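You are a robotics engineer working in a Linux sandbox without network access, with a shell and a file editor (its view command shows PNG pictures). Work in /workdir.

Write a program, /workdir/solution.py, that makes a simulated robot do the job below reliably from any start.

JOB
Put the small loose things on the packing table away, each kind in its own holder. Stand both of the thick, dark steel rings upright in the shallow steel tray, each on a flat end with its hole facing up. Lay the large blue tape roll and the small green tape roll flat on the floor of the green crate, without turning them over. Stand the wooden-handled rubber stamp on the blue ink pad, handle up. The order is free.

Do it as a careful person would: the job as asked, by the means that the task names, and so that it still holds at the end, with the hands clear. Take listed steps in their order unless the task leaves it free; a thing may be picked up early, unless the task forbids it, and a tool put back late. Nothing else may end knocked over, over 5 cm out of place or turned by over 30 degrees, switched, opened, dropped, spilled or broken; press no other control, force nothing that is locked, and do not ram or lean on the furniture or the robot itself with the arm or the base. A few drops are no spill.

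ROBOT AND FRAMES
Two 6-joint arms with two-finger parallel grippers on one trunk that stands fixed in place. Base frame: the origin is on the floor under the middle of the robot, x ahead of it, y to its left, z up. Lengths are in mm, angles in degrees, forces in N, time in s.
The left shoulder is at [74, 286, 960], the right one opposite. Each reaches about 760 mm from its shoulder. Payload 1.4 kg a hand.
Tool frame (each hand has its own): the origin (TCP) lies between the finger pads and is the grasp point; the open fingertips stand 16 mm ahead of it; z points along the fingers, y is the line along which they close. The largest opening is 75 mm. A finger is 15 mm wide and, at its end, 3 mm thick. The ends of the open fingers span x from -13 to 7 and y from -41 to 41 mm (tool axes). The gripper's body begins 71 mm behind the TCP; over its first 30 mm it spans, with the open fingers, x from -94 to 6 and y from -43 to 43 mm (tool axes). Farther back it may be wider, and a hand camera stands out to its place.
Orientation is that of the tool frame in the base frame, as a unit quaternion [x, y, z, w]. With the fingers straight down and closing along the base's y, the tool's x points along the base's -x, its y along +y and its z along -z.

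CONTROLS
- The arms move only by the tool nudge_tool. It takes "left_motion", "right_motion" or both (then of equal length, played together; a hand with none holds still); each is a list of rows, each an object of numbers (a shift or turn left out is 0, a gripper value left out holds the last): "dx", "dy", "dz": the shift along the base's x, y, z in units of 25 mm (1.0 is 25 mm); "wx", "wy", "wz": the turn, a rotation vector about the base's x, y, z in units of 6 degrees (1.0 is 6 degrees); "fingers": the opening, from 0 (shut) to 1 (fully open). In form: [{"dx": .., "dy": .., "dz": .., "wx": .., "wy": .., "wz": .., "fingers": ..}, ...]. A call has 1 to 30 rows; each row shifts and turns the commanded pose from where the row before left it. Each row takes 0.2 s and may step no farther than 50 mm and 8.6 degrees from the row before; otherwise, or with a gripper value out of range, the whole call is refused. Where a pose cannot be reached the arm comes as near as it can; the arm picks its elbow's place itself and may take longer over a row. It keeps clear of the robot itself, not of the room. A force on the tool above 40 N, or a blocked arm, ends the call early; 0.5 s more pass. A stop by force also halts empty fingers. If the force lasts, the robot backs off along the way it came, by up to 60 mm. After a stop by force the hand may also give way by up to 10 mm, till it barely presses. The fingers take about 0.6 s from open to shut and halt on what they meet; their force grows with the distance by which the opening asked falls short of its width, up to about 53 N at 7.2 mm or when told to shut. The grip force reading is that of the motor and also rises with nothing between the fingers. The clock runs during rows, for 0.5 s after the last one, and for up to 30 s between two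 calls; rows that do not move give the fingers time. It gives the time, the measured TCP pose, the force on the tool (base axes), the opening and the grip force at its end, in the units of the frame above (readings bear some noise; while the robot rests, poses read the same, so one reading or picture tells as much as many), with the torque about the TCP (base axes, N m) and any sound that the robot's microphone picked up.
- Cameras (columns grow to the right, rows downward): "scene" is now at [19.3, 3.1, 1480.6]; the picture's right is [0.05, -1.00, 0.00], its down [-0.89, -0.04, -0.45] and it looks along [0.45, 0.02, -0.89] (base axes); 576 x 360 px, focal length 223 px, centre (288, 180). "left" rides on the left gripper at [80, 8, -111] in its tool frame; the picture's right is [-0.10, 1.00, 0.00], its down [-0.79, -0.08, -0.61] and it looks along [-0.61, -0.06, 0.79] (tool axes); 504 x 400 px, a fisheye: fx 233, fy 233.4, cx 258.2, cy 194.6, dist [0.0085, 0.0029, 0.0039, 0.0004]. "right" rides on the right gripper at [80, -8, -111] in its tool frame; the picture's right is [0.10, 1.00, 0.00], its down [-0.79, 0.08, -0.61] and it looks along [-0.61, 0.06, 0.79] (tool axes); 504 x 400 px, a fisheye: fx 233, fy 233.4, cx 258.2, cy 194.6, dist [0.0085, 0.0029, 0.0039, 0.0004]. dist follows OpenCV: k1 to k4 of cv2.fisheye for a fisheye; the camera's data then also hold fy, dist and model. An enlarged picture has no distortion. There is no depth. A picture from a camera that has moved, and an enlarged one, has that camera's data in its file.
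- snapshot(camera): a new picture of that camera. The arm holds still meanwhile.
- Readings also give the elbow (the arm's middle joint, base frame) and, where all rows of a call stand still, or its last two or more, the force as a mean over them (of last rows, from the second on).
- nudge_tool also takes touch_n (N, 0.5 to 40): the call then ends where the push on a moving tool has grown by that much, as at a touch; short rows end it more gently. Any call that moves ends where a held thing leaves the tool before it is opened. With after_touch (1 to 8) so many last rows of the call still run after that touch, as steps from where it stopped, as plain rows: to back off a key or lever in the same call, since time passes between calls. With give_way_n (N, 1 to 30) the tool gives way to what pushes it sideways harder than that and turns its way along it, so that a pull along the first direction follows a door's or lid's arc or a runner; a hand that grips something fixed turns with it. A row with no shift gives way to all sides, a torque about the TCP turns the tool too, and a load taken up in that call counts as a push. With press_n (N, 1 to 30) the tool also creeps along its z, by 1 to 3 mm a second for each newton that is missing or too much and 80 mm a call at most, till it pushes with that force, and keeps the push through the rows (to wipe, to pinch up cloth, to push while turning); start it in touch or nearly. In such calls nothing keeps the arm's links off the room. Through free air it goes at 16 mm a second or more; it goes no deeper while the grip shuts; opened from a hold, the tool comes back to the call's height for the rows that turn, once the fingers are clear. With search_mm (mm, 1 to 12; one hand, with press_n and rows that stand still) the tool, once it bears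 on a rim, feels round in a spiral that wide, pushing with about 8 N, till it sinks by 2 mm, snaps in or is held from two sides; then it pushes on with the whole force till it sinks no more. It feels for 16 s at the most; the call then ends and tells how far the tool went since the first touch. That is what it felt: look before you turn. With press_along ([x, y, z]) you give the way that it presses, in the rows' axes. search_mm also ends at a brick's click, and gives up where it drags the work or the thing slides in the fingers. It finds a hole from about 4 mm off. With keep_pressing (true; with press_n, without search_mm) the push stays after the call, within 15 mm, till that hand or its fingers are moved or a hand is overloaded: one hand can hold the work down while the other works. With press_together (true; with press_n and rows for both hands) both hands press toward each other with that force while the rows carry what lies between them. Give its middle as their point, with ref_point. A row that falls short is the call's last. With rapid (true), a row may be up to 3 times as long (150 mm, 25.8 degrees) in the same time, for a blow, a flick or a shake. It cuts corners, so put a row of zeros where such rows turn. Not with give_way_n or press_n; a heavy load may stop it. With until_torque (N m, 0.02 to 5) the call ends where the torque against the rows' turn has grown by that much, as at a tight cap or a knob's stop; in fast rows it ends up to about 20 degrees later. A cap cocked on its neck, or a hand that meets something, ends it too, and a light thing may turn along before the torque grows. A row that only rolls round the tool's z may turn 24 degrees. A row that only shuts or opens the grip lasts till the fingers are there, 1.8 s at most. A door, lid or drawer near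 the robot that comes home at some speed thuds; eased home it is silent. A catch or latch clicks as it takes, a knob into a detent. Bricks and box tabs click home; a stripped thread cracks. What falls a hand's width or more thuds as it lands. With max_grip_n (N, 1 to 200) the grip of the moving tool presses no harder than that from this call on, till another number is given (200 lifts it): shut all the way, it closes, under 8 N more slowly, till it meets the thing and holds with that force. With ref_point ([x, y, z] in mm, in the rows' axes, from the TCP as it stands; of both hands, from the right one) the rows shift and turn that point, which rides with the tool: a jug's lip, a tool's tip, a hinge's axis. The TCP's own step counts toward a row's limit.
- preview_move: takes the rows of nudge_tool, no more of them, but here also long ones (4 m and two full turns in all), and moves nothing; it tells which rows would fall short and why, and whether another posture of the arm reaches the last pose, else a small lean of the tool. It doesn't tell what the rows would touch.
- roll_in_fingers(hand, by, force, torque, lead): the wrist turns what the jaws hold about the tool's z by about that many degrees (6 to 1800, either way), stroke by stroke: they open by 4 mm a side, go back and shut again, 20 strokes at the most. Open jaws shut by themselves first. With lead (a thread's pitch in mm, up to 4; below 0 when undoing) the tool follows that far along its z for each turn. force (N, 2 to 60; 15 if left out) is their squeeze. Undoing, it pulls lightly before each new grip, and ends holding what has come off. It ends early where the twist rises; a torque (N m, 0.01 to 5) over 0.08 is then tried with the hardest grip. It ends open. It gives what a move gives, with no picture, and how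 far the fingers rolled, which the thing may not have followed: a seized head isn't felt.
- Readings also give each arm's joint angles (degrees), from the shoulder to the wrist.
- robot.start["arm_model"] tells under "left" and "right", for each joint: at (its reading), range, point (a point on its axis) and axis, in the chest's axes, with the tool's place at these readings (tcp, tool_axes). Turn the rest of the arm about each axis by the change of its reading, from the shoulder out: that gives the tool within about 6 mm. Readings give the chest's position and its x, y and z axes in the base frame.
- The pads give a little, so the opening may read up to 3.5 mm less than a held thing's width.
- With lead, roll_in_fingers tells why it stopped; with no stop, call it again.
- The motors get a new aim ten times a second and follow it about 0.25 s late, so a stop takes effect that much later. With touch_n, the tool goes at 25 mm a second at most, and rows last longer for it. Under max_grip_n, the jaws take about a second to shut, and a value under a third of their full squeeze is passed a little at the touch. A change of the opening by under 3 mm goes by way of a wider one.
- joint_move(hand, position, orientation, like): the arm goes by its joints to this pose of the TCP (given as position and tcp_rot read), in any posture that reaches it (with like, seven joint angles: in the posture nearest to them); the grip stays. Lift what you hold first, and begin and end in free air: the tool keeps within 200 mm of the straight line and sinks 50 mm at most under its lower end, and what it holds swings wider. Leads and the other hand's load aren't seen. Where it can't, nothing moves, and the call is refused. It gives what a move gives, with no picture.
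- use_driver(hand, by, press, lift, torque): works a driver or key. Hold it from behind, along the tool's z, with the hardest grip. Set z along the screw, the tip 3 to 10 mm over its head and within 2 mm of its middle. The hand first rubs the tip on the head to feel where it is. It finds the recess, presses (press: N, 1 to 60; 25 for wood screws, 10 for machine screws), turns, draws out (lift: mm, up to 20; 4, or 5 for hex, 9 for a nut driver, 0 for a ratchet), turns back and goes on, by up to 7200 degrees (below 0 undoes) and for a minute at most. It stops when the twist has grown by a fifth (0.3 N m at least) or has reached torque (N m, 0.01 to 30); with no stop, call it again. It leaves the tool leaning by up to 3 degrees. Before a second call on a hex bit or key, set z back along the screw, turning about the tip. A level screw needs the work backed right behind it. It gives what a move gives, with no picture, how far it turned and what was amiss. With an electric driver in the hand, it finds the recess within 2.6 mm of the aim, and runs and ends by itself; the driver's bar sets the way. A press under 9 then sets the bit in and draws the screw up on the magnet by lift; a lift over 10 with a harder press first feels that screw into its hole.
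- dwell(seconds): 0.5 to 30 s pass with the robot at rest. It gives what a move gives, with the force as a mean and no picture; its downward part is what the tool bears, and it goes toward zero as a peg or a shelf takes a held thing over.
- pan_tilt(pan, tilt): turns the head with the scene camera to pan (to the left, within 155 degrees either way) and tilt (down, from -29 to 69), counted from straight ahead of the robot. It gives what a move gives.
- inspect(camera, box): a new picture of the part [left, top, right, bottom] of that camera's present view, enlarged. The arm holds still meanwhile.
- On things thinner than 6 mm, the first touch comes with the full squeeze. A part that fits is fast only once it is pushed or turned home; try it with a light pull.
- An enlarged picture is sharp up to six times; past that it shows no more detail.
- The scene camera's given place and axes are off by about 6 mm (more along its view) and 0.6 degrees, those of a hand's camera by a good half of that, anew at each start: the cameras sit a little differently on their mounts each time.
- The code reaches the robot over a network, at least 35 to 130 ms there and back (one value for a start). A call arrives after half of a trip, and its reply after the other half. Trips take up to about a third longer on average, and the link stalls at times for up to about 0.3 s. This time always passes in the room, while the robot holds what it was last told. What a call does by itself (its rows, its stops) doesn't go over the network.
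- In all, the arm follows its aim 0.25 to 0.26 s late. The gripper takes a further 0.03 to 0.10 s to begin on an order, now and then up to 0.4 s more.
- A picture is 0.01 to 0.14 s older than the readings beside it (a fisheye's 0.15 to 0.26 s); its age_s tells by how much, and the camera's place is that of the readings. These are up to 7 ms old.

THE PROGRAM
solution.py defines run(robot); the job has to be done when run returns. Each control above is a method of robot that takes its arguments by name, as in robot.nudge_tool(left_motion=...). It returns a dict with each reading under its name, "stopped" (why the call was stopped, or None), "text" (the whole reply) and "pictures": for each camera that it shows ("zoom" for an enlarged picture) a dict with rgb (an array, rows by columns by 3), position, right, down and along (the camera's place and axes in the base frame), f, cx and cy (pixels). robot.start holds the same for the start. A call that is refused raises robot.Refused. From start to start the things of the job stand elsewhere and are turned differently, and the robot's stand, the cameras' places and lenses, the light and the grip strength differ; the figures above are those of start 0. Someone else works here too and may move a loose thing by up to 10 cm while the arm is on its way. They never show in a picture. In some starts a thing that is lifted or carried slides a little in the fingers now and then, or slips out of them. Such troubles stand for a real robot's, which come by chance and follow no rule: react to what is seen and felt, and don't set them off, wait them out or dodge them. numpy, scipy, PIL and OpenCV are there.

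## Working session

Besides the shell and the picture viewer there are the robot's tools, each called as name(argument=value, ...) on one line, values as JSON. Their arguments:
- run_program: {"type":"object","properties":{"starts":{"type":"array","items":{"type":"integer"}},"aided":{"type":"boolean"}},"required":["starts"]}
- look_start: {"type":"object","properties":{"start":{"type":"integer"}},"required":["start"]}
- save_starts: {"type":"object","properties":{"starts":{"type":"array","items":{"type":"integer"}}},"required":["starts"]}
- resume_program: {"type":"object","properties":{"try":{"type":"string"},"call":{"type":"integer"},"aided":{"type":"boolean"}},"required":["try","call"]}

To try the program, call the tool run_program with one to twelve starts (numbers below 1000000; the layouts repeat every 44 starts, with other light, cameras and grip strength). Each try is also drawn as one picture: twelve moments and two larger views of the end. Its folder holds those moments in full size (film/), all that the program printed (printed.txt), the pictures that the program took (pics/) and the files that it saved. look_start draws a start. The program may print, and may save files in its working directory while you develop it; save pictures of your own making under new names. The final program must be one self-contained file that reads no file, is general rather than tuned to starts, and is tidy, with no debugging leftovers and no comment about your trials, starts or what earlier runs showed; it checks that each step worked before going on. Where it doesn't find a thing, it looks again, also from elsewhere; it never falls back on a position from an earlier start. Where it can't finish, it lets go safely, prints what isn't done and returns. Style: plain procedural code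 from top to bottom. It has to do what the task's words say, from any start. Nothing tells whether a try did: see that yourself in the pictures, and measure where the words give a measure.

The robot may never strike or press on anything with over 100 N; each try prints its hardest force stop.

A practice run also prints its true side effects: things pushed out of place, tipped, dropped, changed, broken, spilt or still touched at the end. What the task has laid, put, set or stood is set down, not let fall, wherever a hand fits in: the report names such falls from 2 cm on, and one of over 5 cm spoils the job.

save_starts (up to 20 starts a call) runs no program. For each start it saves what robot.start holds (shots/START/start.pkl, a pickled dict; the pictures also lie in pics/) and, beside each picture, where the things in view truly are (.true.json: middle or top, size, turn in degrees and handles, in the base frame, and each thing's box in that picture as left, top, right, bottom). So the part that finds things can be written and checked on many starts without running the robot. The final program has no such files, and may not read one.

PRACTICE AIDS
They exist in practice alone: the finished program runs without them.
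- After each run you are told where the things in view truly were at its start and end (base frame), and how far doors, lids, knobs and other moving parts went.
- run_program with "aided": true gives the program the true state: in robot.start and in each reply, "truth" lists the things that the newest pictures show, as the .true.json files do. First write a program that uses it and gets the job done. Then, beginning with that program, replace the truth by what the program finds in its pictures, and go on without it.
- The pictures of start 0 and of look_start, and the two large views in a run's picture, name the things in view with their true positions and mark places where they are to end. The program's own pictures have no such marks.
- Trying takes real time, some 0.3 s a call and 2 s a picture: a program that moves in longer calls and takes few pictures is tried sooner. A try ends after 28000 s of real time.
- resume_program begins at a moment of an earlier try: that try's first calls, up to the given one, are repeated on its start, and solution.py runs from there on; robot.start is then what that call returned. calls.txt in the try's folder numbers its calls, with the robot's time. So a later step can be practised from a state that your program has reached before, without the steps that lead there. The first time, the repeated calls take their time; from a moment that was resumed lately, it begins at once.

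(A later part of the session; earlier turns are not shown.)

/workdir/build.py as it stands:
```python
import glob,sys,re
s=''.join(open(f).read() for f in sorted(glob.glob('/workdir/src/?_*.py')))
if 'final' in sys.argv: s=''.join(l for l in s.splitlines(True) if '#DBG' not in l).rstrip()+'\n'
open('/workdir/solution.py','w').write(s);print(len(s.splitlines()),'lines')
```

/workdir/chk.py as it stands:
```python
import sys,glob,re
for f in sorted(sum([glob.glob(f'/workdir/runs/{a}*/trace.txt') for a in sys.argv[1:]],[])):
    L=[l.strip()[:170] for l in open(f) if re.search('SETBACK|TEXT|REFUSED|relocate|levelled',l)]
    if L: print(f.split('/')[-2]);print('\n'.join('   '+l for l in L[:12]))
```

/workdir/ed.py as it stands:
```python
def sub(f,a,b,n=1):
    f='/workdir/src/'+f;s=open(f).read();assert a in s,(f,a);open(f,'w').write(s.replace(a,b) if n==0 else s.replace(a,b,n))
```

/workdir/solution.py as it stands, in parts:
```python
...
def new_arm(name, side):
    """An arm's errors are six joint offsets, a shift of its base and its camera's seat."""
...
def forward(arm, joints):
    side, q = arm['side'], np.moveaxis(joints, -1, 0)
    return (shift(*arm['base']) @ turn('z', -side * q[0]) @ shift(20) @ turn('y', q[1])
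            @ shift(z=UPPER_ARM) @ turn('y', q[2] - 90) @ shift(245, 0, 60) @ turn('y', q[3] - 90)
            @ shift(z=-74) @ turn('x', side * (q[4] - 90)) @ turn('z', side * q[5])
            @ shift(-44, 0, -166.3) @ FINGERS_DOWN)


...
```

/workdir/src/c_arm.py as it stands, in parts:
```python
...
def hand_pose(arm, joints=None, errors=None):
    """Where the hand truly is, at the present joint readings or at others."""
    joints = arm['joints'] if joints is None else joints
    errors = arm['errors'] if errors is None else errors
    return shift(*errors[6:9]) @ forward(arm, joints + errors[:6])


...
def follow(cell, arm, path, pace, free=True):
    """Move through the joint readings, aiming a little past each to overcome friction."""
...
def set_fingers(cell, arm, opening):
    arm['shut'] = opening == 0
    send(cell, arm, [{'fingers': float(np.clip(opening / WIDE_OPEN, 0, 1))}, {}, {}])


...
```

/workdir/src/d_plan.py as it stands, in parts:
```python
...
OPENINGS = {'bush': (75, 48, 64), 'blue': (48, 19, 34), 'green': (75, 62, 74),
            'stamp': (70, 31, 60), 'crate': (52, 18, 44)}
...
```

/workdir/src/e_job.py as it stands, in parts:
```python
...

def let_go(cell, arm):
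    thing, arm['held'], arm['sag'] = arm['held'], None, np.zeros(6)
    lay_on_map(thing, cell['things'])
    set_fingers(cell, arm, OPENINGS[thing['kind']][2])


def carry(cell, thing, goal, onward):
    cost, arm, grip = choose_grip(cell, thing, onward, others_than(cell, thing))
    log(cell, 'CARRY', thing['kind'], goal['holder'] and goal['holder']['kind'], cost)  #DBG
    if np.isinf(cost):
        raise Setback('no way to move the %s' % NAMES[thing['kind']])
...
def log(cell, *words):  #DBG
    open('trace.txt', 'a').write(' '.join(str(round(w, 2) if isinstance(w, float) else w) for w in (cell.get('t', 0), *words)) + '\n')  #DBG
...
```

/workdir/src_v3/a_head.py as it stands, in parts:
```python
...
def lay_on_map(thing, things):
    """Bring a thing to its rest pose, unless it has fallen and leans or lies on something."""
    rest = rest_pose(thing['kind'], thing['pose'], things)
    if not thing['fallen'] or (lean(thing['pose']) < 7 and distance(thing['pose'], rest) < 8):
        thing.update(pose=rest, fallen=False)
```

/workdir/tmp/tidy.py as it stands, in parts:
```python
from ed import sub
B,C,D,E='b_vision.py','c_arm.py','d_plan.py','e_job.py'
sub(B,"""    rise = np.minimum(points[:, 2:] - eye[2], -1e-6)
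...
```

View /workdir/tmp/g.png

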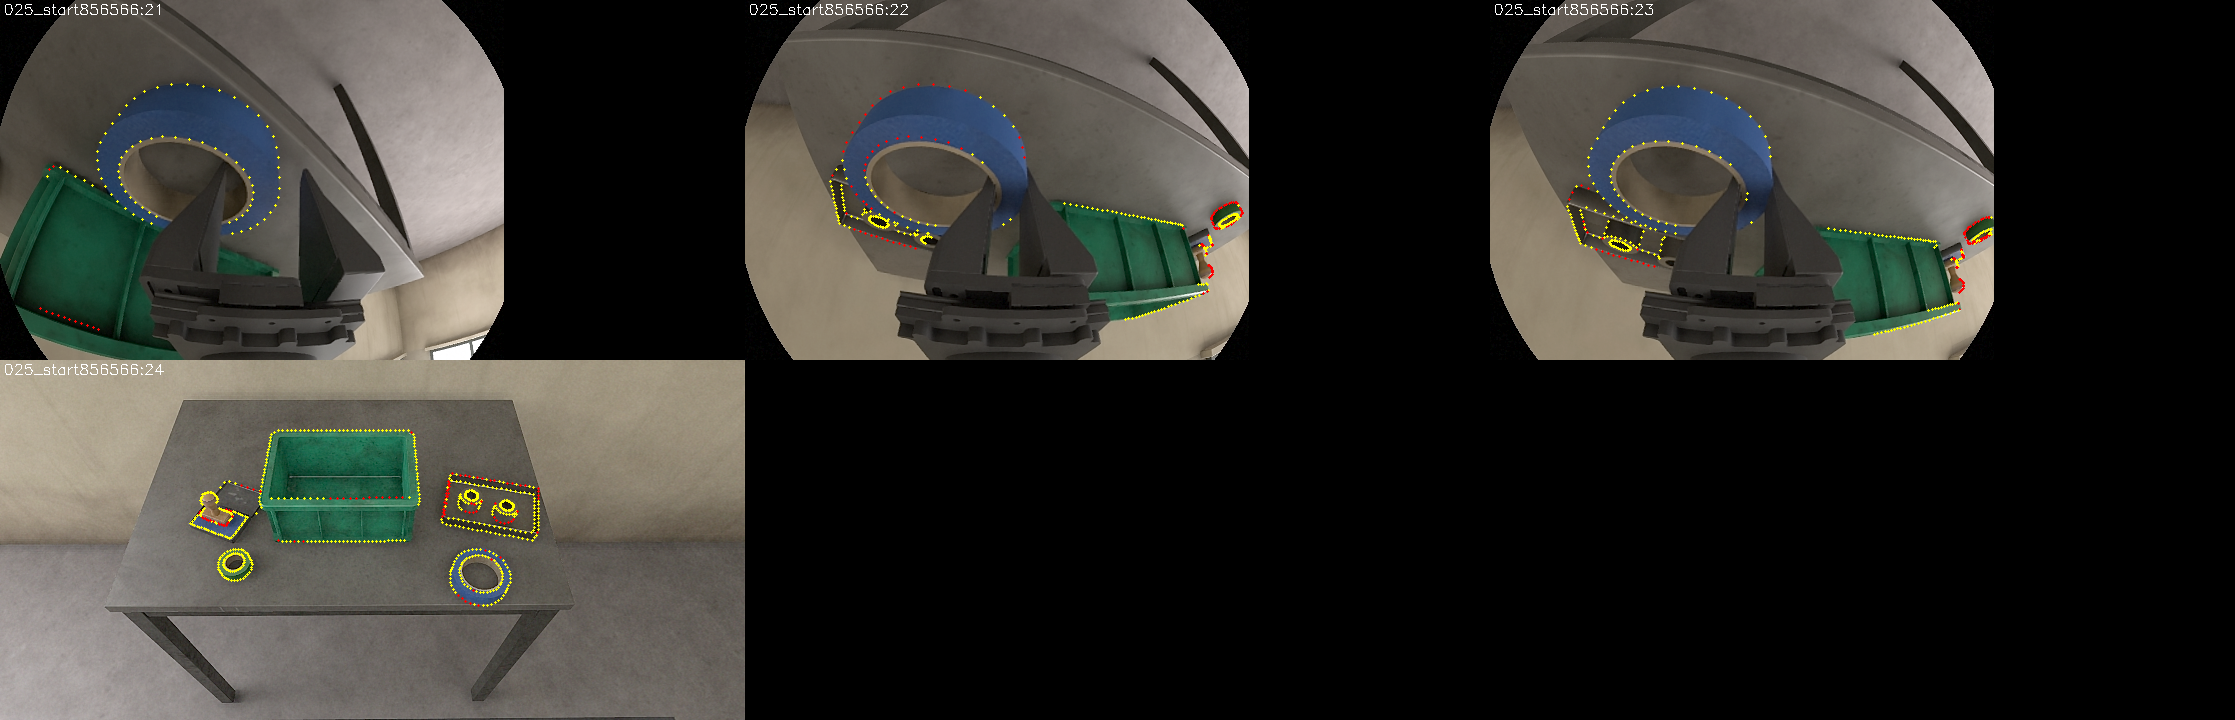

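```bash
cd /workdir && cat > tmp/e.py <<'EOF'
from ed import sub
sub('e_job.py','''def let_go(cell, arm):
    thing, arm['held'], arm['sag'] = arm['held'], None, np.zeros(6)
    lay_on_map(thing, cell['things'])
    set_fingers(cell, arm, OPENINGS[thing['kind']][2])
''','''def let_go(cell, arm):
    """Stop pressing, so that the hand doesn't sink when the fingers open, and open them."""
    p0 = hand_pose(arm)  #DBG
    follow(cell, arm, [arm['joints']], 7, free=False)
    p1, f1 = hand_pose(arm), arm['force']  #DBG
    thing, arm['held'], arm['sag'] = arm['held'], None, np.zeros(6)
    lay_on_map(thing, cell['things'])
    set_fingers(cell, arm, OPENINGS[thing['kind']][2])
    log(cell, 'eased', thing['kind'], (p1 - p0)[:3, 3], (hand_pose(arm) - p1)[:3, 3], f1, arm['force'])  #DBG
''')
EOF
PYTHONPATH=. python3 tmp/e.py && python3 build.py
```

```text
1591 lines
```

run_program(starts=[813467,191645,596861,153967,243590,626766,537992,215402,84934,606673,425275,203800])

```text
start 813467: the program ran to its end; ended at 351 s after 187 calls; force stops 0; side effects: none; picture: runs/026_start813467/film.png
truly, at the start (base frame, mm): steel bush middle [452.0, -259.0, 765.0], turned -61.0 degrees; steel tray top [525.0, -438.0, 753.0], turned -7.0 degrees; steel bush middle [373.0, -156.0, 765.0], turned -127.0 degrees; masking tape middle [385.0, -50.0, 762.0], turned 180.0 degrees; insulating tape middle [388.0, 93.0, 759.0], turned 96.0 degrees; rubber stamp middle [368.0, 221.0, 789.0], turned 21.0 degrees; ink pad top [622.0, 253.0, 764.0], turned 112.0 degrees; bright green crate middle [575.0, -50.0, 815.0], turned -90.0 degrees; steel tray middle [525.0, -438.0, 762.0], turned -7.0 degrees; ink pad middle [588.0, 239.0, 758.0], turned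 112.0 degrees
truly, at the end (base frame, mm): steel bush middle [485.0, -433.0, 769.0], turned -8.0 degrees; steel tray top [525.0, -438.0, 753.0], turned -7.0 degrees; steel bush middle [557.0, -443.0, 769.0], turned 150.0 degrees; masking tape middle [547.0, -113.0, 771.0], turned 149.0 degrees; bright green crate top [567.0, -47.0, 759.0], turned -89.0 degrees; insulating tape middle [571.0, 17.0, 768.0], turned 166.0 degrees; rubber stamp middle [626.0, 253.0, 803.0], turned 112.0 degrees; ink pad top [622.0, 253.0, 764.0], turned 112.0 degrees
Everything is put away.

start 191645: the program ran to its end; ended at 377 s after 211 calls; force stops 0; side effects: none; picture: runs/026_start191645/film.png
truly, at the start (base frame, mm): steel bush middle [380.0, -310.0, 765.0], turned 71.0 degrees; steel tray top [665.0, -181.0, 753.0], turned 29.0 degrees; steel bush middle [392.0, -93.0, 765.0], turned -74.0 degrees; masking tape middle [406.0, 69.0, 762.0], turned -100.0 degrees; bright green crate top [694.0, 53.0, 759.0], turned -180.0 degrees; insulating tape middle [444.0, 222.0, 759.0], turned 46.0 degrees; rubber stamp middle [383.0, 347.0, 789.0], turned 61.0 degrees; ink pad top [669.0, 366.0, 764.0], turned -178.0 degrees; steel tray middle [665.0, -181.0, 762.0], turned 29.0 degrees; bright green crate middle [694.0, 53.0, 815.0], turned -180.0 degrees
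truly, at the end (base frame, mm): steel bush middle [691.0, -166.0, 769.0], turned 59.0 degrees; steel tray top [665.0, -181.0, 753.0], turned 29.0 degrees; steel bush middle [629.0, -203.0, 769.0], turned -86.0 degrees; masking tape middle [633.0, 35.0, 771.0], turned -90.0 degrees; bright green crate top [697.0, 55.0, 759.0], turned 179.0 degrees; insulating tape middle [742.0, 55.0, 768.0], turned 56.0 degrees; rubber stamp middle [672.0, 366.0, 803.0], turned 2.0 degrees; ink pad top [669.0, 366.0, 764.0], turned -178.0 degrees
Everything is put away.

start 596861: the program ran to its end; ended at 367 s after 191 calls; force stops 0; side effects: none; picture: runs/026_start596861/film.png
truly, at the start (base frame, mm): steel bush middle [404.0, -412.0, 765.0], turned 154.0 degrees; steel tray top [608.0, -397.0, 753.0], turned 4.0 degrees; steel bush middle [382.0, -316.0, 765.0], turned 172.0 degrees; masking tape middle [393.0, -176.0, 762.0], turned 8.0 degrees; bright green crate top [670.0, -95.0, 759.0], turned 173.0 degrees; insulating tape middle [393.0, -28.0, 759.0], turned -6.0 degrees; rubber stamp middle [466.0, 45.0, 789.0], turned 72.0 degrees; steel tray middle [608.0, -397.0, 762.0], turned 4.0 degrees; bright green crate middle [670.0, -95.0, 815.0], turned 173.0 degrees
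truly, at the end (base frame, mm): steel bush middle [562.0, -401.0, 769.0], turned 177.0 degrees; steel tray top [608.0, -397.0, 753.0], turned 4.0 degrees; steel bush middle [639.0, -395.0, 769.0], turned 176.0 degrees; masking tape middle [704.0, -98.0, 771.0], turned -100.0 degrees; bright green crate top [667.0, -93.0, 759.0], turned 174.0 degrees; rubber stamp middle [676.0, 211.0, 803.0], turned 73.0 degrees; ink pad top [675.0, 210.0, 764.0], turned 73.0 degrees
Setback: the blue tape roll has been moved
Everything is put away.

start 153967: the program ran to its end; ended at 318 s after 177 calls; force stops 0; side effects: none; picture: runs/026_start153967/film.png
truly, at the start (base frame, mm): steel bush middle [330.0, -207.0, 765.0], turned -78.0 degrees; steel tray top [639.0, -218.0, 753.0], turned -145.0 degrees; steel bush middle [435.0, -100.0, 765.0], turned 76.0 degrees; masking tape middle [348.0, 20.0, 762.0], turned -11.0 degrees; bright green crate top [616.0, 71.0, 759.0], turned 174.0 degrees; insulating tape middle [364.0, 152.0, 759.0], turned -16.0 degrees; rubber stamp middle [391.0, 243.0, 789.0], turned 67.0 degrees; ink pad top [562.0, 332.0, 764.0], turned 176.0 degrees; bright green crate middle [616.0, 71.0, 815.0], turned 174.0 degrees; ink pad middle [559.0, 296.0, 758.0], turned 176.0 degrees; steel tray middle [639.0, -218.0, 762.0], turned -145.0 degrees
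truly, at the end (base frame, mm): steel bush middle [603.0, -246.0, 769.0], turned -84.0 degrees; steel tray top [639.0, -218.0, 753.0], turned -145.0 degrees; steel bush middle [665.0, -205.0, 769.0], turned 80.0 degrees; masking tape middle [680.0, 51.0, 771.0], turned 21.0 degrees; bright green crate top [616.0, 76.0, 759.0], turned 174.0 degrees; insulating tape middle [533.0, 82.0, 768.0], turned 96.0 degrees; rubber stamp middle [566.0, 331.0, 803.0], turned -5.0 degrees; ink pad top [562.0, 332.0, 764.0], turned 176.0 degrees
Setback: the green tape roll has been moved
Everything is put away.

start 243590: the program ran to its end; ended at 349 s after 190 calls; force stops 0; side effects: none; picture: runs/026_start243590/film.png
truly, at the start (base frame, mm): steel bush middle [420.0, -372.0, 765.0], turned 121.0 degrees; steel tray top [657.0, -285.0, 753.0], turned 19.0 degrees; steel bush middle [317.0, -194.0, 765.0], turned -83.0 degrees; masking tape middle [380.0, -31.0, 762.0], turned 164.0 degrees; bright green crate top [649.0, -12.0, 759.0], turned 161.0 degrees; insulating tape middle [364.0, 93.0, 759.0], turned -13.0 degrees; rubber stamp middle [427.0, 260.0, 789.0], turned 5.0 degrees; ink pad top [609.0, 242.0, 764.0], turned -80.0 degrees; bright green crate middle [649.0, -12.0, 815.0], turned 161.0 degrees; ink pad middle [645.0, 248.0, 758.0], turned -80.0 degrees
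truly, at the end (base frame, mm): steel bush middle [613.0, -302.0, 769.0], turned 151.0 degrees; steel tray top [657.0, -285.0, 753.0], turned 19.0 degrees; steel bush middle [684.0, -277.0, 769.0], turned -24.0 degrees; masking tape middle [681.0, -23.0, 771.0], turned -56.0 degrees; bright green crate top [647.0, -16.0, 759.0], turned 161.0 degrees; rubber stamp middle [613.0, 240.0, 803.0], turned -82.0 degrees; ink pad top [609.0, 242.0, 764.0], turned -80.0 degrees
Everything is put away.

start 626766: the program ran to its end; ended at 362 s after 194 calls; force stops 0; side effects: none; picture: runs/026_start626766/film.png
truly, at the start (base frame, mm): steel bush middle [503.0, -350.0, 765.0], turned 171.0 degrees; steel tray top [691.0, -332.0, 753.0], turned 17.0 degrees; steel bush middle [374.0, -98.0, 765.0], turned -88.0 degrees; masking tape middle [396.0, 5.0, 762.0], turned -6.0 degrees; bright green crate top [727.0, -46.0, 759.0], turned 178.0 degrees; insulating tape middle [409.0, 162.0, 759.0], turned 110.0 degrees; rubber stamp middle [431.0, 364.0, 789.0], turned 139.0 degrees; ink pad top [652.0, 236.0, 764.0], turned -65.0 degrees; ink pad middle [685.0, 252.0, 758.0], turned -65.0 degrees
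truly, at the end (base frame, mm): steel bush middle [647.0, -349.0, 769.0], turned -162.0 degrees; steel tray top [691.0, -332.0, 753.0], turned 17.0 degrees; steel bush middle [705.0, -328.0, 769.0], turned -121.0 degrees; masking tape middle [668.0, -29.0, 771.0], turned -39.0 degrees; bright green crate top [728.0, -53.0, 759.0], turned 178.0 degrees; insulating tape middle [772.0, -56.0, 768.0], turned 58.0 degrees; rubber stamp middle [658.0, 235.0, 803.0], turned 117.0 degrees; ink pad top [652.0, 236.0, 764.0], turned -65.0 degrees
Everything is put away.

start 537992: the program ran to its end; ended at 399 s after 216 calls; force stops 0; side effects: none; picture: runs/026_start537992/film.png
truly, at the start (base frame, mm): steel bush middle [508.0, -336.0, 765.0], turned 104.0 degrees; steel tray top [695.0, -373.0, 753.0], turned -102.0 degrees; steel bush middle [557.0, -178.0, 765.0], turned -170.0 degrees; masking tape middle [450.0, -18.0, 762.0], turned -71.0 degrees; bright green crate top [753.0, -117.0, 759.0], turned 2.0 degrees; insulating tape middle [423.0, 151.0, 759.0], turned -88.0 degrees; rubber stamp middle [566.0, 168.0, 789.0], turned 33.0 degrees; ink pad top [779.0, 187.0, 764.0], turned 34.0 degrees
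truly, at the end (base frame, mm): steel bush middle [688.0, -422.0, 769.0], turned 92.0 degrees; steel tray top [695.0, -373.0, 753.0], turned -102.0 degrees; steel bush middle [714.0, -348.0, 769.0], turned -169.0 degrees; masking tape middle [688.0, -94.0, 771.0], turned -85.0 degrees; bright green crate top [754.0, -109.0, 759.0], turned 3.0 degrees; insulating tape middle [801.0, -106.0, 768.0], turned -136.0 degrees; rubber stamp middle [787.0, 188.0, 803.0], turned 42.0 degrees; ink pad top [779.0, 187.0, 764.0], turned 34.0 degrees
Setback: the blue tape roll has been moved
Everything is put away.

start 215402: the program ran to its end; ended at 239 s after 130 calls; force stops 0; side effects: none; picture: runs/026_start215402/film.png
truly, at the start (base frame, mm): steel bush middle [298.0, -387.0, 765.0], turned -58.0 degrees; steel tray top [487.0, -431.0, 753.0], turned -13.0 degrees; steel bush middle [309.0, -307.0, 765.0], turned 175.0 degrees; masking tape middle [284.0, -182.0, 762.0], turned 97.0 degrees; insulating tape middle [289.0, 10.0, 759.0], turned 118.0 degrees; rubber stamp middle [292.0, 192.0, 789.0], turned 97.0 degrees; ink pad top [575.0, 126.0, 764.0], turned 45.0 degrees; steel tray middle [487.0, -431.0, 762.0], turned -13.0 degrees; ink pad middle [549.0, 151.0, 758.0], turned 45.0 degrees; bright green crate middle [588.0, -154.0, 815.0], turned 105.0 degrees
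truly, at the end (base frame, mm): steel bush middle [537.0, -443.0, 769.0], turned -51.0 degrees; steel tray top [487.0, -431.0, 753.0], turned -13.0 degrees; steel bush middle [450.0, -424.0, 769.0], turned 122.0 degrees; masking tape middle [625.0, -214.0, 771.0], turned 164.0 degrees; bright green crate top [588.0, -154.0, 759.0], turned 105.0 degrees; insulating tape middle [574.0, -89.0, 768.0], turned 154.0 degrees; rubber stamp middle [575.0, 125.0, 803.0], turned 47.0 degrees; ink pad top [575.0, 125.0, 764.0], turned 45.0 degrees; steel tray middle [487.0, -431.0, 762.0], turned -13.0 degrees
Everything is put away.

start 84934: the program ran to its end; ended at 350 s after 193 calls; force stops 0; side effects: none; picture: runs/026_start84934/film.png
truly, at the start (base frame, mm): steel bush middle [463.0, -341.0, 765.0], turned -127.0 degrees; steel tray top [707.0, -376.0, 753.0], turned 107.0 degrees; steel bush middle [457.0, -224.0, 765.0], turned 124.0 degrees; masking tape middle [488.0, -76.0, 762.0], turned -161.0 degrees; bright green crate top [777.0, -107.0, 759.0], turned -178.0 degrees; insulating tape middle [558.0, 131.0, 759.0], turned -76.0 degrees; rubber stamp middle [549.0, 312.0, 789.0], turned 170.0 degrees; ink pad top [764.0, 200.0, 764.0], turned -40.0 degrees
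truly, at the end (base frame, mm): steel bush middle [707.0, -425.0, 769.0], turned -106.0 degrees; steel tray top [707.0, -376.0, 753.0], turned 107.0 degrees; steel bush middle [683.0, -353.0, 769.0], turned 120.0 degrees; masking tape middle [710.0, -88.0, 771.0], turned 172.0 degrees; bright green crate top [774.0, -104.0, 759.0], turned -177.0 degrees; insulating tape middle [843.0, -102.0, 768.0], turned -94.0 degrees; rubber stamp middle [762.0, 200.0, 803.0], turned 140.0 degrees; ink pad top [764.0, 200.0, 764.0], turned -40.0 degrees
Everything is put away.

start 606673: the program ran to its end; ended at 365 s after 191 calls; force stops 0; side effects: none; picture: runs/026_start606673/film.png
truly, at the start (base frame, mm): steel bush middle [404.0, -412.0, 765.0], turned 154.0 degrees; steel tray top [608.0, -397.0, 753.0], turned 4.0 degrees; steel bush middle [382.0, -316.0, 765.0], turned 172.0 degrees; masking tape middle [393.0, -176.0, 762.0], turned 8.0 degrees; bright green crate top [670.0, -95.0, 759.0], turned 173.0 degrees; insulating tape middle [393.0, -28.0, 759.0], turned -6.0 degrees; rubber stamp middle [466.0, 45.0, 789.0], turned 72.0 degrees; ink pad top [675.0, 210.0, 764.0], turned 73.0 degrees; steel tray middle [608.0, -397.0, 762.0], turned 4.0 degrees; bright green crate middle [670.0, -95.0, 815.0], turned 173.0 degrees
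truly, at the end (base frame, mm): steel bush middle [563.0, -401.0, 769.0], turned 178.0 degrees; steel tray top [608.0, -397.0, 753.0], turned 4.0 degrees; steel bush middle [642.0, -396.0, 769.0], turned 176.0 degrees; masking tape middle [702.0, -107.0, 771.0], turned 148.0 degrees; bright green crate top [667.0, -97.0, 759.0], turned 173.0 degrees; rubber stamp middle [680.0, 212.0, 803.0], turned 73.0 degrees; ink pad top [675.0, 210.0, 764.0], turned 73.0 degrees
Setback: the green tape roll has been moved
Everything is put away.

start 425275: the program ran to its end; ended at 334 s after 166 calls; force stops 0; side effects: none; picture: runs/026_start425275/film.png
truly, at the start (base frame, mm): steel bush middle [377.0, -389.0, 765.0], turned -91.0 degrees; steel tray top [619.0, -404.0, 753.0], turned -57.0 degrees; steel bush middle [392.0, -226.0, 765.0], turned -149.0 degrees; masking tape middle [335.0, -28.0, 762.0], turned -11.0 degrees; insulating tape middle [348.0, 125.0, 759.0], turned -120.0 degrees; rubber stamp middle [340.0, 229.0, 789.0], turned 66.0 degrees; ink pad top [607.0, 318.0, 764.0], turned 130.0 degrees; steel tray middle [619.0, -404.0, 762.0], turned -57.0 degrees; ink pad middle [579.0, 295.0, 758.0], turned 130.0 degrees
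truly, at the end (base frame, mm): steel bush middle [644.0, -443.0, 769.0], turned -97.0 degrees; steel tray top [619.0, -404.0, 753.0], turned -57.0 degrees; steel bush middle [594.0, -367.0, 769.0], turned 145.0 degrees; masking tape middle [731.0, 45.0, 771.0], turned -13.0 degrees; insulating tape middle [744.0, -72.0, 768.0], turned 178.0 degrees; rubber stamp middle [609.0, 320.0, 803.0], turned 129.0 degrees; ink pad top [607.0, 318.0, 764.0], turned 130.0 degrees
Everything is put away.

start 203800: the program ran to its end; ended at 365 s after 195 calls; force stops 0; side effects: none; picture: runs/026_start203800/film.png
truly, at the start (base frame, mm): steel bush middle [325.0, -150.0, 765.0], turned -87.0 degrees; steel tray top [566.0, -264.0, 753.0], turned 107.0 degrees; steel bush middle [413.0, -151.0, 765.0], turned 153.0 degrees; masking tape middle [391.0, 85.0, 762.0], turned 7.0 degrees; insulating tape middle [360.0, 208.0, 759.0], turned 168.0 degrees; rubber stamp middle [396.0, 319.0, 789.0], turned 35.0 degrees; ink pad top [496.0, 296.0, 764.0], turned -87.0 degrees; ink pad middle [532.0, 298.0, 758.0], turned -87.0 degrees; bright green crate middle [612.0, 67.0, 815.0], turned 84.0 degrees; steel tray middle [566.0, -264.0, 762.0], turned 107.0 degrees
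truly, at the end (base frame, mm): steel bush middle [584.0, -307.0, 769.0], turned -154.0 degrees; steel tray top [566.0, -264.0, 753.0], turned 107.0 degrees; steel bush middle [544.0, -240.0, 769.0], turned 140.0 degrees; masking tape middle [613.0, 110.0, 771.0], turned 163.0 degrees; bright green crate top [605.0, 60.0, 759.0], turned 84.0 degrees; insulating tape middle [602.0, 18.0, 768.0], turned 81.0 degrees; rubber stamp middle [496.0, 297.0, 803.0], turned 93.0 degrees; ink pad top [496.0, 296.0, 764.0], turned -87.0 degrees
Setback: stopped in row 10 (left hand): the held thing left the tool; the commanded pose is now the measured one
Everything is put away.
```

```bash
cd /workdir; python3 chk.py 026; cat runs/026*/trace.txt | grep eased | cut -d' ' -f3- | sort | awk '{print}' | cut -c1-120 | head -80
```

```text
026_start153967
   210.7 relocate green [356.1 153.9 750. ] 1.0 0.03 (array([331.2, 107.4, 749.9]), np.float64(1.0))
   210.7 SETBACK the green tape roll has been moved
026_start203800
   231.0 TEXT 10 ['stopped in row 10 (left hand): the held thing left the tool; the commanded pose is now the measured one'] [ 51.1  43.2  83.7  48.8  76.5 103.1] [ 51.2  42
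   231.0 SETBACK stopped in row 10 (left hand): the held thing left the tool; the commanded pose is now the measured one
   276.5 levelled 9.18 17.14
   286.9 levelled 9.42 16.41
026_start215402
   169.2 levelled 6.04 6.65
   175.6 levelled 5.97 6.43
026_start537992
   179.7 relocate blue [443.2 -12.2 750. ] 0.89 0.01 (array([532.3,  -3.8, 750. ]), np.float64(1.0))
   179.7 SETBACK the blue tape roll has been moved
026_start596861
   162.8 relocate blue [ 393.9 -168.9  750. ] 0.88 0.05 (array([ 441.5, -251.9,  750.1]), np.float64(1.0))
   162.8 SETBACK the blue tape roll has been moved
026_start606673
   280.2 relocate green [386.8 -37.9 750. ] 1.0 0.0 (array([400.6,  24.1, 750. ]), np.float64(0.96))
   280.2 SETBACK the green tape roll has been moved
blue [ 0.  -0.   2.1] [ 2.1 -0.7  2.9] [-4.6  2.  -1.7] [-4.   1.2 -1.3]
blue [ 0.2 -0.2  1.7] [ 1.5  0.6 -0.4] [-5.7 -2.9 -0.2] [-0.4 -0.1  0.3]
blue [ 0.2 -0.2 -0. ] [-0.5 -0.1 -0. ] [ 0.6  1.2 -0.8] [-1.1 -0.3 -0.3]
blue [ 0.6 -0.7  1.1] [0. 0. 0.] [ 0.4  0.5 -0.1] [0.5 0.  0. ]
blue [ 0.7 -0.4  0.3] [0.4 0.9 0. ] [ 3.2 -2.2 -1.1] [ 3.3 -1.9 -0.3]
blue [-0.  -0.   1.3] [-0.5 -0.1 -0.4] [ 2.5  0.8 -1.6] [-0.3  0.2 -2. ]
blue [-0.1  0.   0. ] [0. 0. 0.] [ 0.8  1.2 -0.8] [ 0.  -0.4  0.1]
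blue [-0.1 -0.2  0.6] [0.1 0.6 0. ] [-1.2  0.  -1.1] [-1.2  0.3 -0.7]
blue [-0.2 -0.  -0.1] [-0.  -0.1 -0. ] [ 7.   2.3 -1.4] [ 4.   1.4 -1.8]
blue [-0.3  0.5  0.5] [-0.3 -0.1 -0.5] [-1.1 -0.8 -0.7] [-1.1 -0.2 -0.5]
blue [-0.5  0.2  1. ] [-0.3 -0.4 -0.8] [-4.1  1.4 -1.9] [ 5.  -1.7 -0.2]
blue [-0.5  0.8  0.8] [ 1.3 -0.4  1. ] [-5.9 -3.7 -1.4] [-1.6 -0.3  0.5]
blue [-0.7 -0.9  0. ] [ 0.4 -0.2  0.7] [-0.2 -0.6 -0.9] [-0.9  1.4 -2. ]
blue [0.2 0.  0.8] [0.2 0.1 0.6] [-1.5 -0.6 -1.3] [-0.7 -1.5 -1.4]
blue [0.2 0.1 1. ] [ 0.  -0.1 -0. ] [-1.2 -1.  -0.3] [-1.1  0.2 -0.2]
blue [0.2 0.1 2.6] [-0.2  0.9  0. ] [-2.9 -1.5 -1.2] [-4.2 -0.8 -0.8]
blue [0.2 0.4 1.9] [0. 0. 0.] [-3.6 -1.1 -0.1] [ 0.3 -0.5  0.2]
blue [0.3 0.  0.7] [0. 0. 0.] [ 1.5 -1.2 -0.2] [ 1.  -0.3 -0.6]
blue [0.5 0.6 0.4] [-0.5 -0.2  0.9] [ 6.7  2.2 -0.7] [-0.4 -1.  -1.2]
blue [0.6 0.4 0.9] [0. 0. 0.] [5.9 3.8 0.3] [-0.5  0.6 -0.7]
bush [ 0.  -0.   1.3] [ 1.6 -0.1  1. ] [-0.1  0.2 -2. ] [ 0.2  0.4 -2.3]
bush [ 0.1  0.  -1. ] [7.1 1.1 7.2] [-4.7 -0.5 -2.6] [ 0.   0.  -1.7]
bush [ 0.1 -0.   1.3] [ 4.  -0.   2.3] [-2.6  0.  -2.6] [-2.7  0.2 -1.9]
bush [ 0.3 -0.1  0.8] [0. 0. 0.] [ 1.6 -0.6 -1.4] [ 3.5 -0.7 -1.9]
bush [ 0.6 -1.2  1.3] [5.9 0.4 4.2] [ 1.5 -0.9 -3.6] [ 2.2 -0.3 -3.5]
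bush [ 0.7 -0.2  1.1] [ 4.3 -1.   2.9] [ 2.  -0.5 -2.3] [ 0.7 -0.2 -2.1]
bush [ 0.9 -0.5  1.7] [ 1.7 -0.4  1.4] [ 3.  -1.  -2.5] [ 6.2 -1.6 -1.6]
bush [ 1.1 -0.9  1.3] [ 7.  -0.   8.7] [ 2.4 -0.4 -3.4] [-0.6  0.  -2.4]
bush [ 2.  -0.6  1.3] [ 0.4 -0.1  0. ] [-5.7  2.1 -2.5] [ 2.6 -0.6 -3.1]
bush [ 2.1 -0.5  4.9] [ 6.4 -1.4  6.3] [-8.   2.4 -2.2] [ 3.9 -0.5 -2.4]
bush [-0.1  0.   0.8] [ 1.2 -0.   0.3] [ 2.4 -0.4 -2.8] [ 1.6  0.9 -1.2]
bush [-0.1 -0.  -0. ] [4.5 0.1 2.4] [-4.  -0.1 -3.7] [-0.2  0.1 -1.9]
bush [-0.4 -0.3 -0. ] [0. 0. 0.] [-1.5 -0.3 -1.6] [-1.  -1.  -1.3]
bush [-0.5 -0.2  0.8] [ 1.8 -0.5  0.2] [-2.4  1.  -2.2] [ 2.7 -0.5 -1.8]
bush [-0.8 -0.8  0.7] [1.2 0.7 0.7] [-0.4  0.6 -2.6] [ 0.7 -0.9 -0.9]
bush [0. 0. 0.] [ 3.  -0.3  2.3] [ 2.4 -0.3 -3.4] [ 4.1 -0.2 -2.6]
bush [0.1 1.  0.8] [ 0.8 -0.1  0.3] [-2.5  1.  -2.9] [-3.2  0.5 -2.2]
bush [0.3 0.5 1.6] [ 8.3 -0.5  6.9] [ 1.  -0.4 -2.6] [ 6.8 -1.5 -3.2]
bush [0.5 0.7 1.1] [ 0.1 -0.5  0.3] [ 0.7 -0.2 -2.1] [ 3.2 -1.8 -0.7]
bush [0.8 0.4 1.4] [ 0.6 -0.5  0.9] [ 8.9  0.9 -1.4] [ 2.2 -0.2 -1. ]
bush [1.1 0.2 1.4] [5.6 1.6 5. ] [-2.6 -0.7 -3.3] [ 2.4  0.8 -1.8]
bush [1.7 0.2 4.6] [3.5 1.5 2.4] [-2.4 -0.3 -3.5] [-2.  -0.7 -2. ]
bush [1.9 0.1 1.4] [ 2.9 -0.6  2.6] [ 3.6 -1.2 -1.8] [-0.8  0.5 -1.1]
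bush [2.7 0.  5.5] [ 5.6 -1.6  3.5] [ 0.5 -0.8 -2.7] [ 5.9 -1.3 -1.5]
green [ 0.8 -0.8  0.9] [-0.1  1.1 -0.1] [ 1.1 -0.3 -1.5] [ 6.3  3.4 -1.2]
green [ 1.5 -1.7  3. ] [-0.3  0.3 -0. ] [-1.9  1.1  0. ] [-1.3  2.7 -0.7]
green [ 2.4 -1.1  1.2] [-1.1 -0.4  0.2] [ 2.5 -0.1 -1. ] [-10.9   4.9   0.5]
green [-0.2  0.1  0.9] [ 1.6 -0.4  0.2] [-3.2 -0.3  0.3] [-0.5  0.4 -0.1]
green [-0.3 -0.1  1.1] [0.1 0.1 0.4] [ 0.1 -1.1 -1.4] [-2.4 -1.1 -0.4]
green [-0.4  0.1  1.2] [ 1.5 -0.5 -0.2] [-6.3  3.1 -0.7] [-1.1 -0.5  0.7]
green [-0.7  0.4 -0.5] [ 0.1 -0.   0.4] [ 0.6 -0.7 -1.5] [-3.   1.5 -1.4]
green [-1.8  0.3  0.7] [0.9 0.3 0.3] [-4.4 -2.3  0.3] [ 0.1 -0.4 -0.9]
green [0.  0.  0.6] [0.1 0.8 0.2] [-4.6 -1.4 -0.4] [-0.9 -0.7 -0.3]
green [0.  0.7 2.3] [0.4 0.2 0.4] [-5.5 -2.6 -0.1] [0.2 0.8 0.1]
green [0.3 0.2 0.8] [1.5 1.2 0.2] [-1.5 -0.8 -0.3] [4.8 3.4 0.8]
green [0.3 0.4 2.9] [2.4 0.6 0.7] [-4.6 -1.8 -1.2] [ 4.1  0.2 -0.2]
green [0.4 0.1 1.3] [1.8 0.8 3.4] [-3.5  0.2  0.2] [ 1.7  0.6 -0.2]
green [1.8 0.9 1.8] [-0.4 -0.2  0.1] [3.1 1.5 0.1] [-0.1  0.8 -0.1]
stamp [ 0.6 -0.8  0.6] [ 0.4 -0.   0.1] [-0.1 -0.2 -0.2] [ 2.1  0.2 -0.2]
stamp [ 0.8 -0.8  0.8] [1.3 0.9 0.6] [ 3.4  0.5 -0.7] [ 5.4 -0.2 -1. ]
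stamp [ 1.4 -1.1  3.3] [-0.4  1.  -0.5] [3.6 0.8 1. ] [-1.2  0.5  0. ]
stamp [ 1.7 -0.2  2.9] [-0.1  0.   0.4] [ 7.7 -1.2 -2. ] [ 3.  -0.5 -1.9]
stamp [-0.1  0.   0.8] [0.  0.1 0. ] [ 2.3 -0.5 -0.5] [ 2.4  0.3 -1.1]
stamp [-0.2  0.   0.1] [ 0.2 -0.   1.2] [-0.5 -0.1 -0.3] [-4.2  0.7 -0.9]
stamp [-0.3 -0.9  1.3] [0. 0. 0.] [-1.6  1.2 -0.3] [-2.2  1.8  0.4]
stamp [-0.3 -1.   1.6] [1.4 0.2 1. ] [-4.8 -0.3  0.5] [-5.5 -0.7 -1. ]
stamp [-0.6 -0.1  0.2] [ 0.8  0.1 -0.6] [-0.9 -0.6 -1.2] [ 7.8  0.4 -1. ]
stamp [0.2 0.8 0.7] [ 0.4 -0.7  0. ] [ 3.6  0.6 -0.7] [ 2.6 -0.5  0.2]
stamp [0.6 1.  1. ] [0. 0. 0.] [ 2.4  0.1 -0.3] [ 4.2 -0.3  0. ]
stamp [1.5 1.3 1.2] [ 0.8 -0.1  0.8] [ 0.8 -0.2 -0.4] [-2.3  0.2 -1.2]
```

```bash
cd /workdir && cat > tmp/y.py <<'EOF'
import pickle,glob,numpy as np
np.set_printoptions(precision=2,suppress=True)
exec(open('/workdir/solution.py').read())
S={}
for f in glob.glob('runs/026*/moves.pkl'):
    for m in pickle.load(open(f,'rb')):
        if not m['free']:
            arm=new_arm(m['arm'],1 if m['arm']=='left' else -1)
            dz=(forward(arm,m['got'])-forward(arm,m['got']-m['sag']))[2,3]
            S.setdefault(m['held'],[]).append(np.r_[m['sag'],dz])
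for k,v in S.items():
    v=np.array(v);print(k,len(v),np.round(v.mean(0),2).tolist(),np.round(v.std(0),2).tolist())
EOF
OMP_NUM_THREADS=1 python3 tmp/y.py
```

```text
None 115 [0.01, 0.05, 0.04, 0.02, -0.01, 0.01, -0.6] [0.08, 0.24, 0.37, 0.24, 0.12, 0.11, 1.5]
stamp 25 [0.01, 0.48, 0.06, 0.38, -0.04, -0.01, -6.4] [0.06, 0.42, 0.35, 0.36, 0.11, 0.09, 5.02]
bush 48 [0.0, 1.08, 0.74, 1.02, 0.06, -0.01, -16.91] [0.06, 0.43, 0.41, 0.96, 0.18, 0.08, 7.29]
blue 40 [-0.04, 0.31, 0.32, 0.12, -0.01, -0.05, -4.49] [0.09, 0.26, 0.43, 0.48, 0.27, 0.14, 3.43]
green 28 [0.0, 0.17, 0.34, -0.09, 0.02, 0.02, -3.07] [0.08, 0.28, 0.41, 0.3, 0.08, 0.13, 2.27]
```

```bash
cd /workdir && cat > tmp/e.py <<'EOF'
from ed import sub
sub('e_job.py','''    """Stop pressing, so that the hand doesn't sink when the fingers open, and open them."""
    p0 = hand_pose(arm)  #DBG
    follow(cell, arm, [arm['joints']], 7, free=False)
    p1, f1 = hand_pose(arm), arm['force']  #DBG
    thing, arm['held'], arm['sag'] = arm['held'], None, np.zeros(6)
    lay_on_map(thing, cell['things'])
''','''    """Neither press on the thing nor bear it, so that the hand stays still as it opens."""
    thing, arm['held'], arm['sag'] = arm['held'], None, np.zeros(6)
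    lay_on_map(thing, cell['things'])
    p0 = hand_pose(arm)  #DBG
    follow(cell, arm, [arm['joints']], 7, free=False)
    p1, f1 = hand_pose(arm), arm['force']  #DBG
''')
EOF
PYTHONPATH=. python3 tmp/e.py && python3 build.py
```

```text
1591 lines
```

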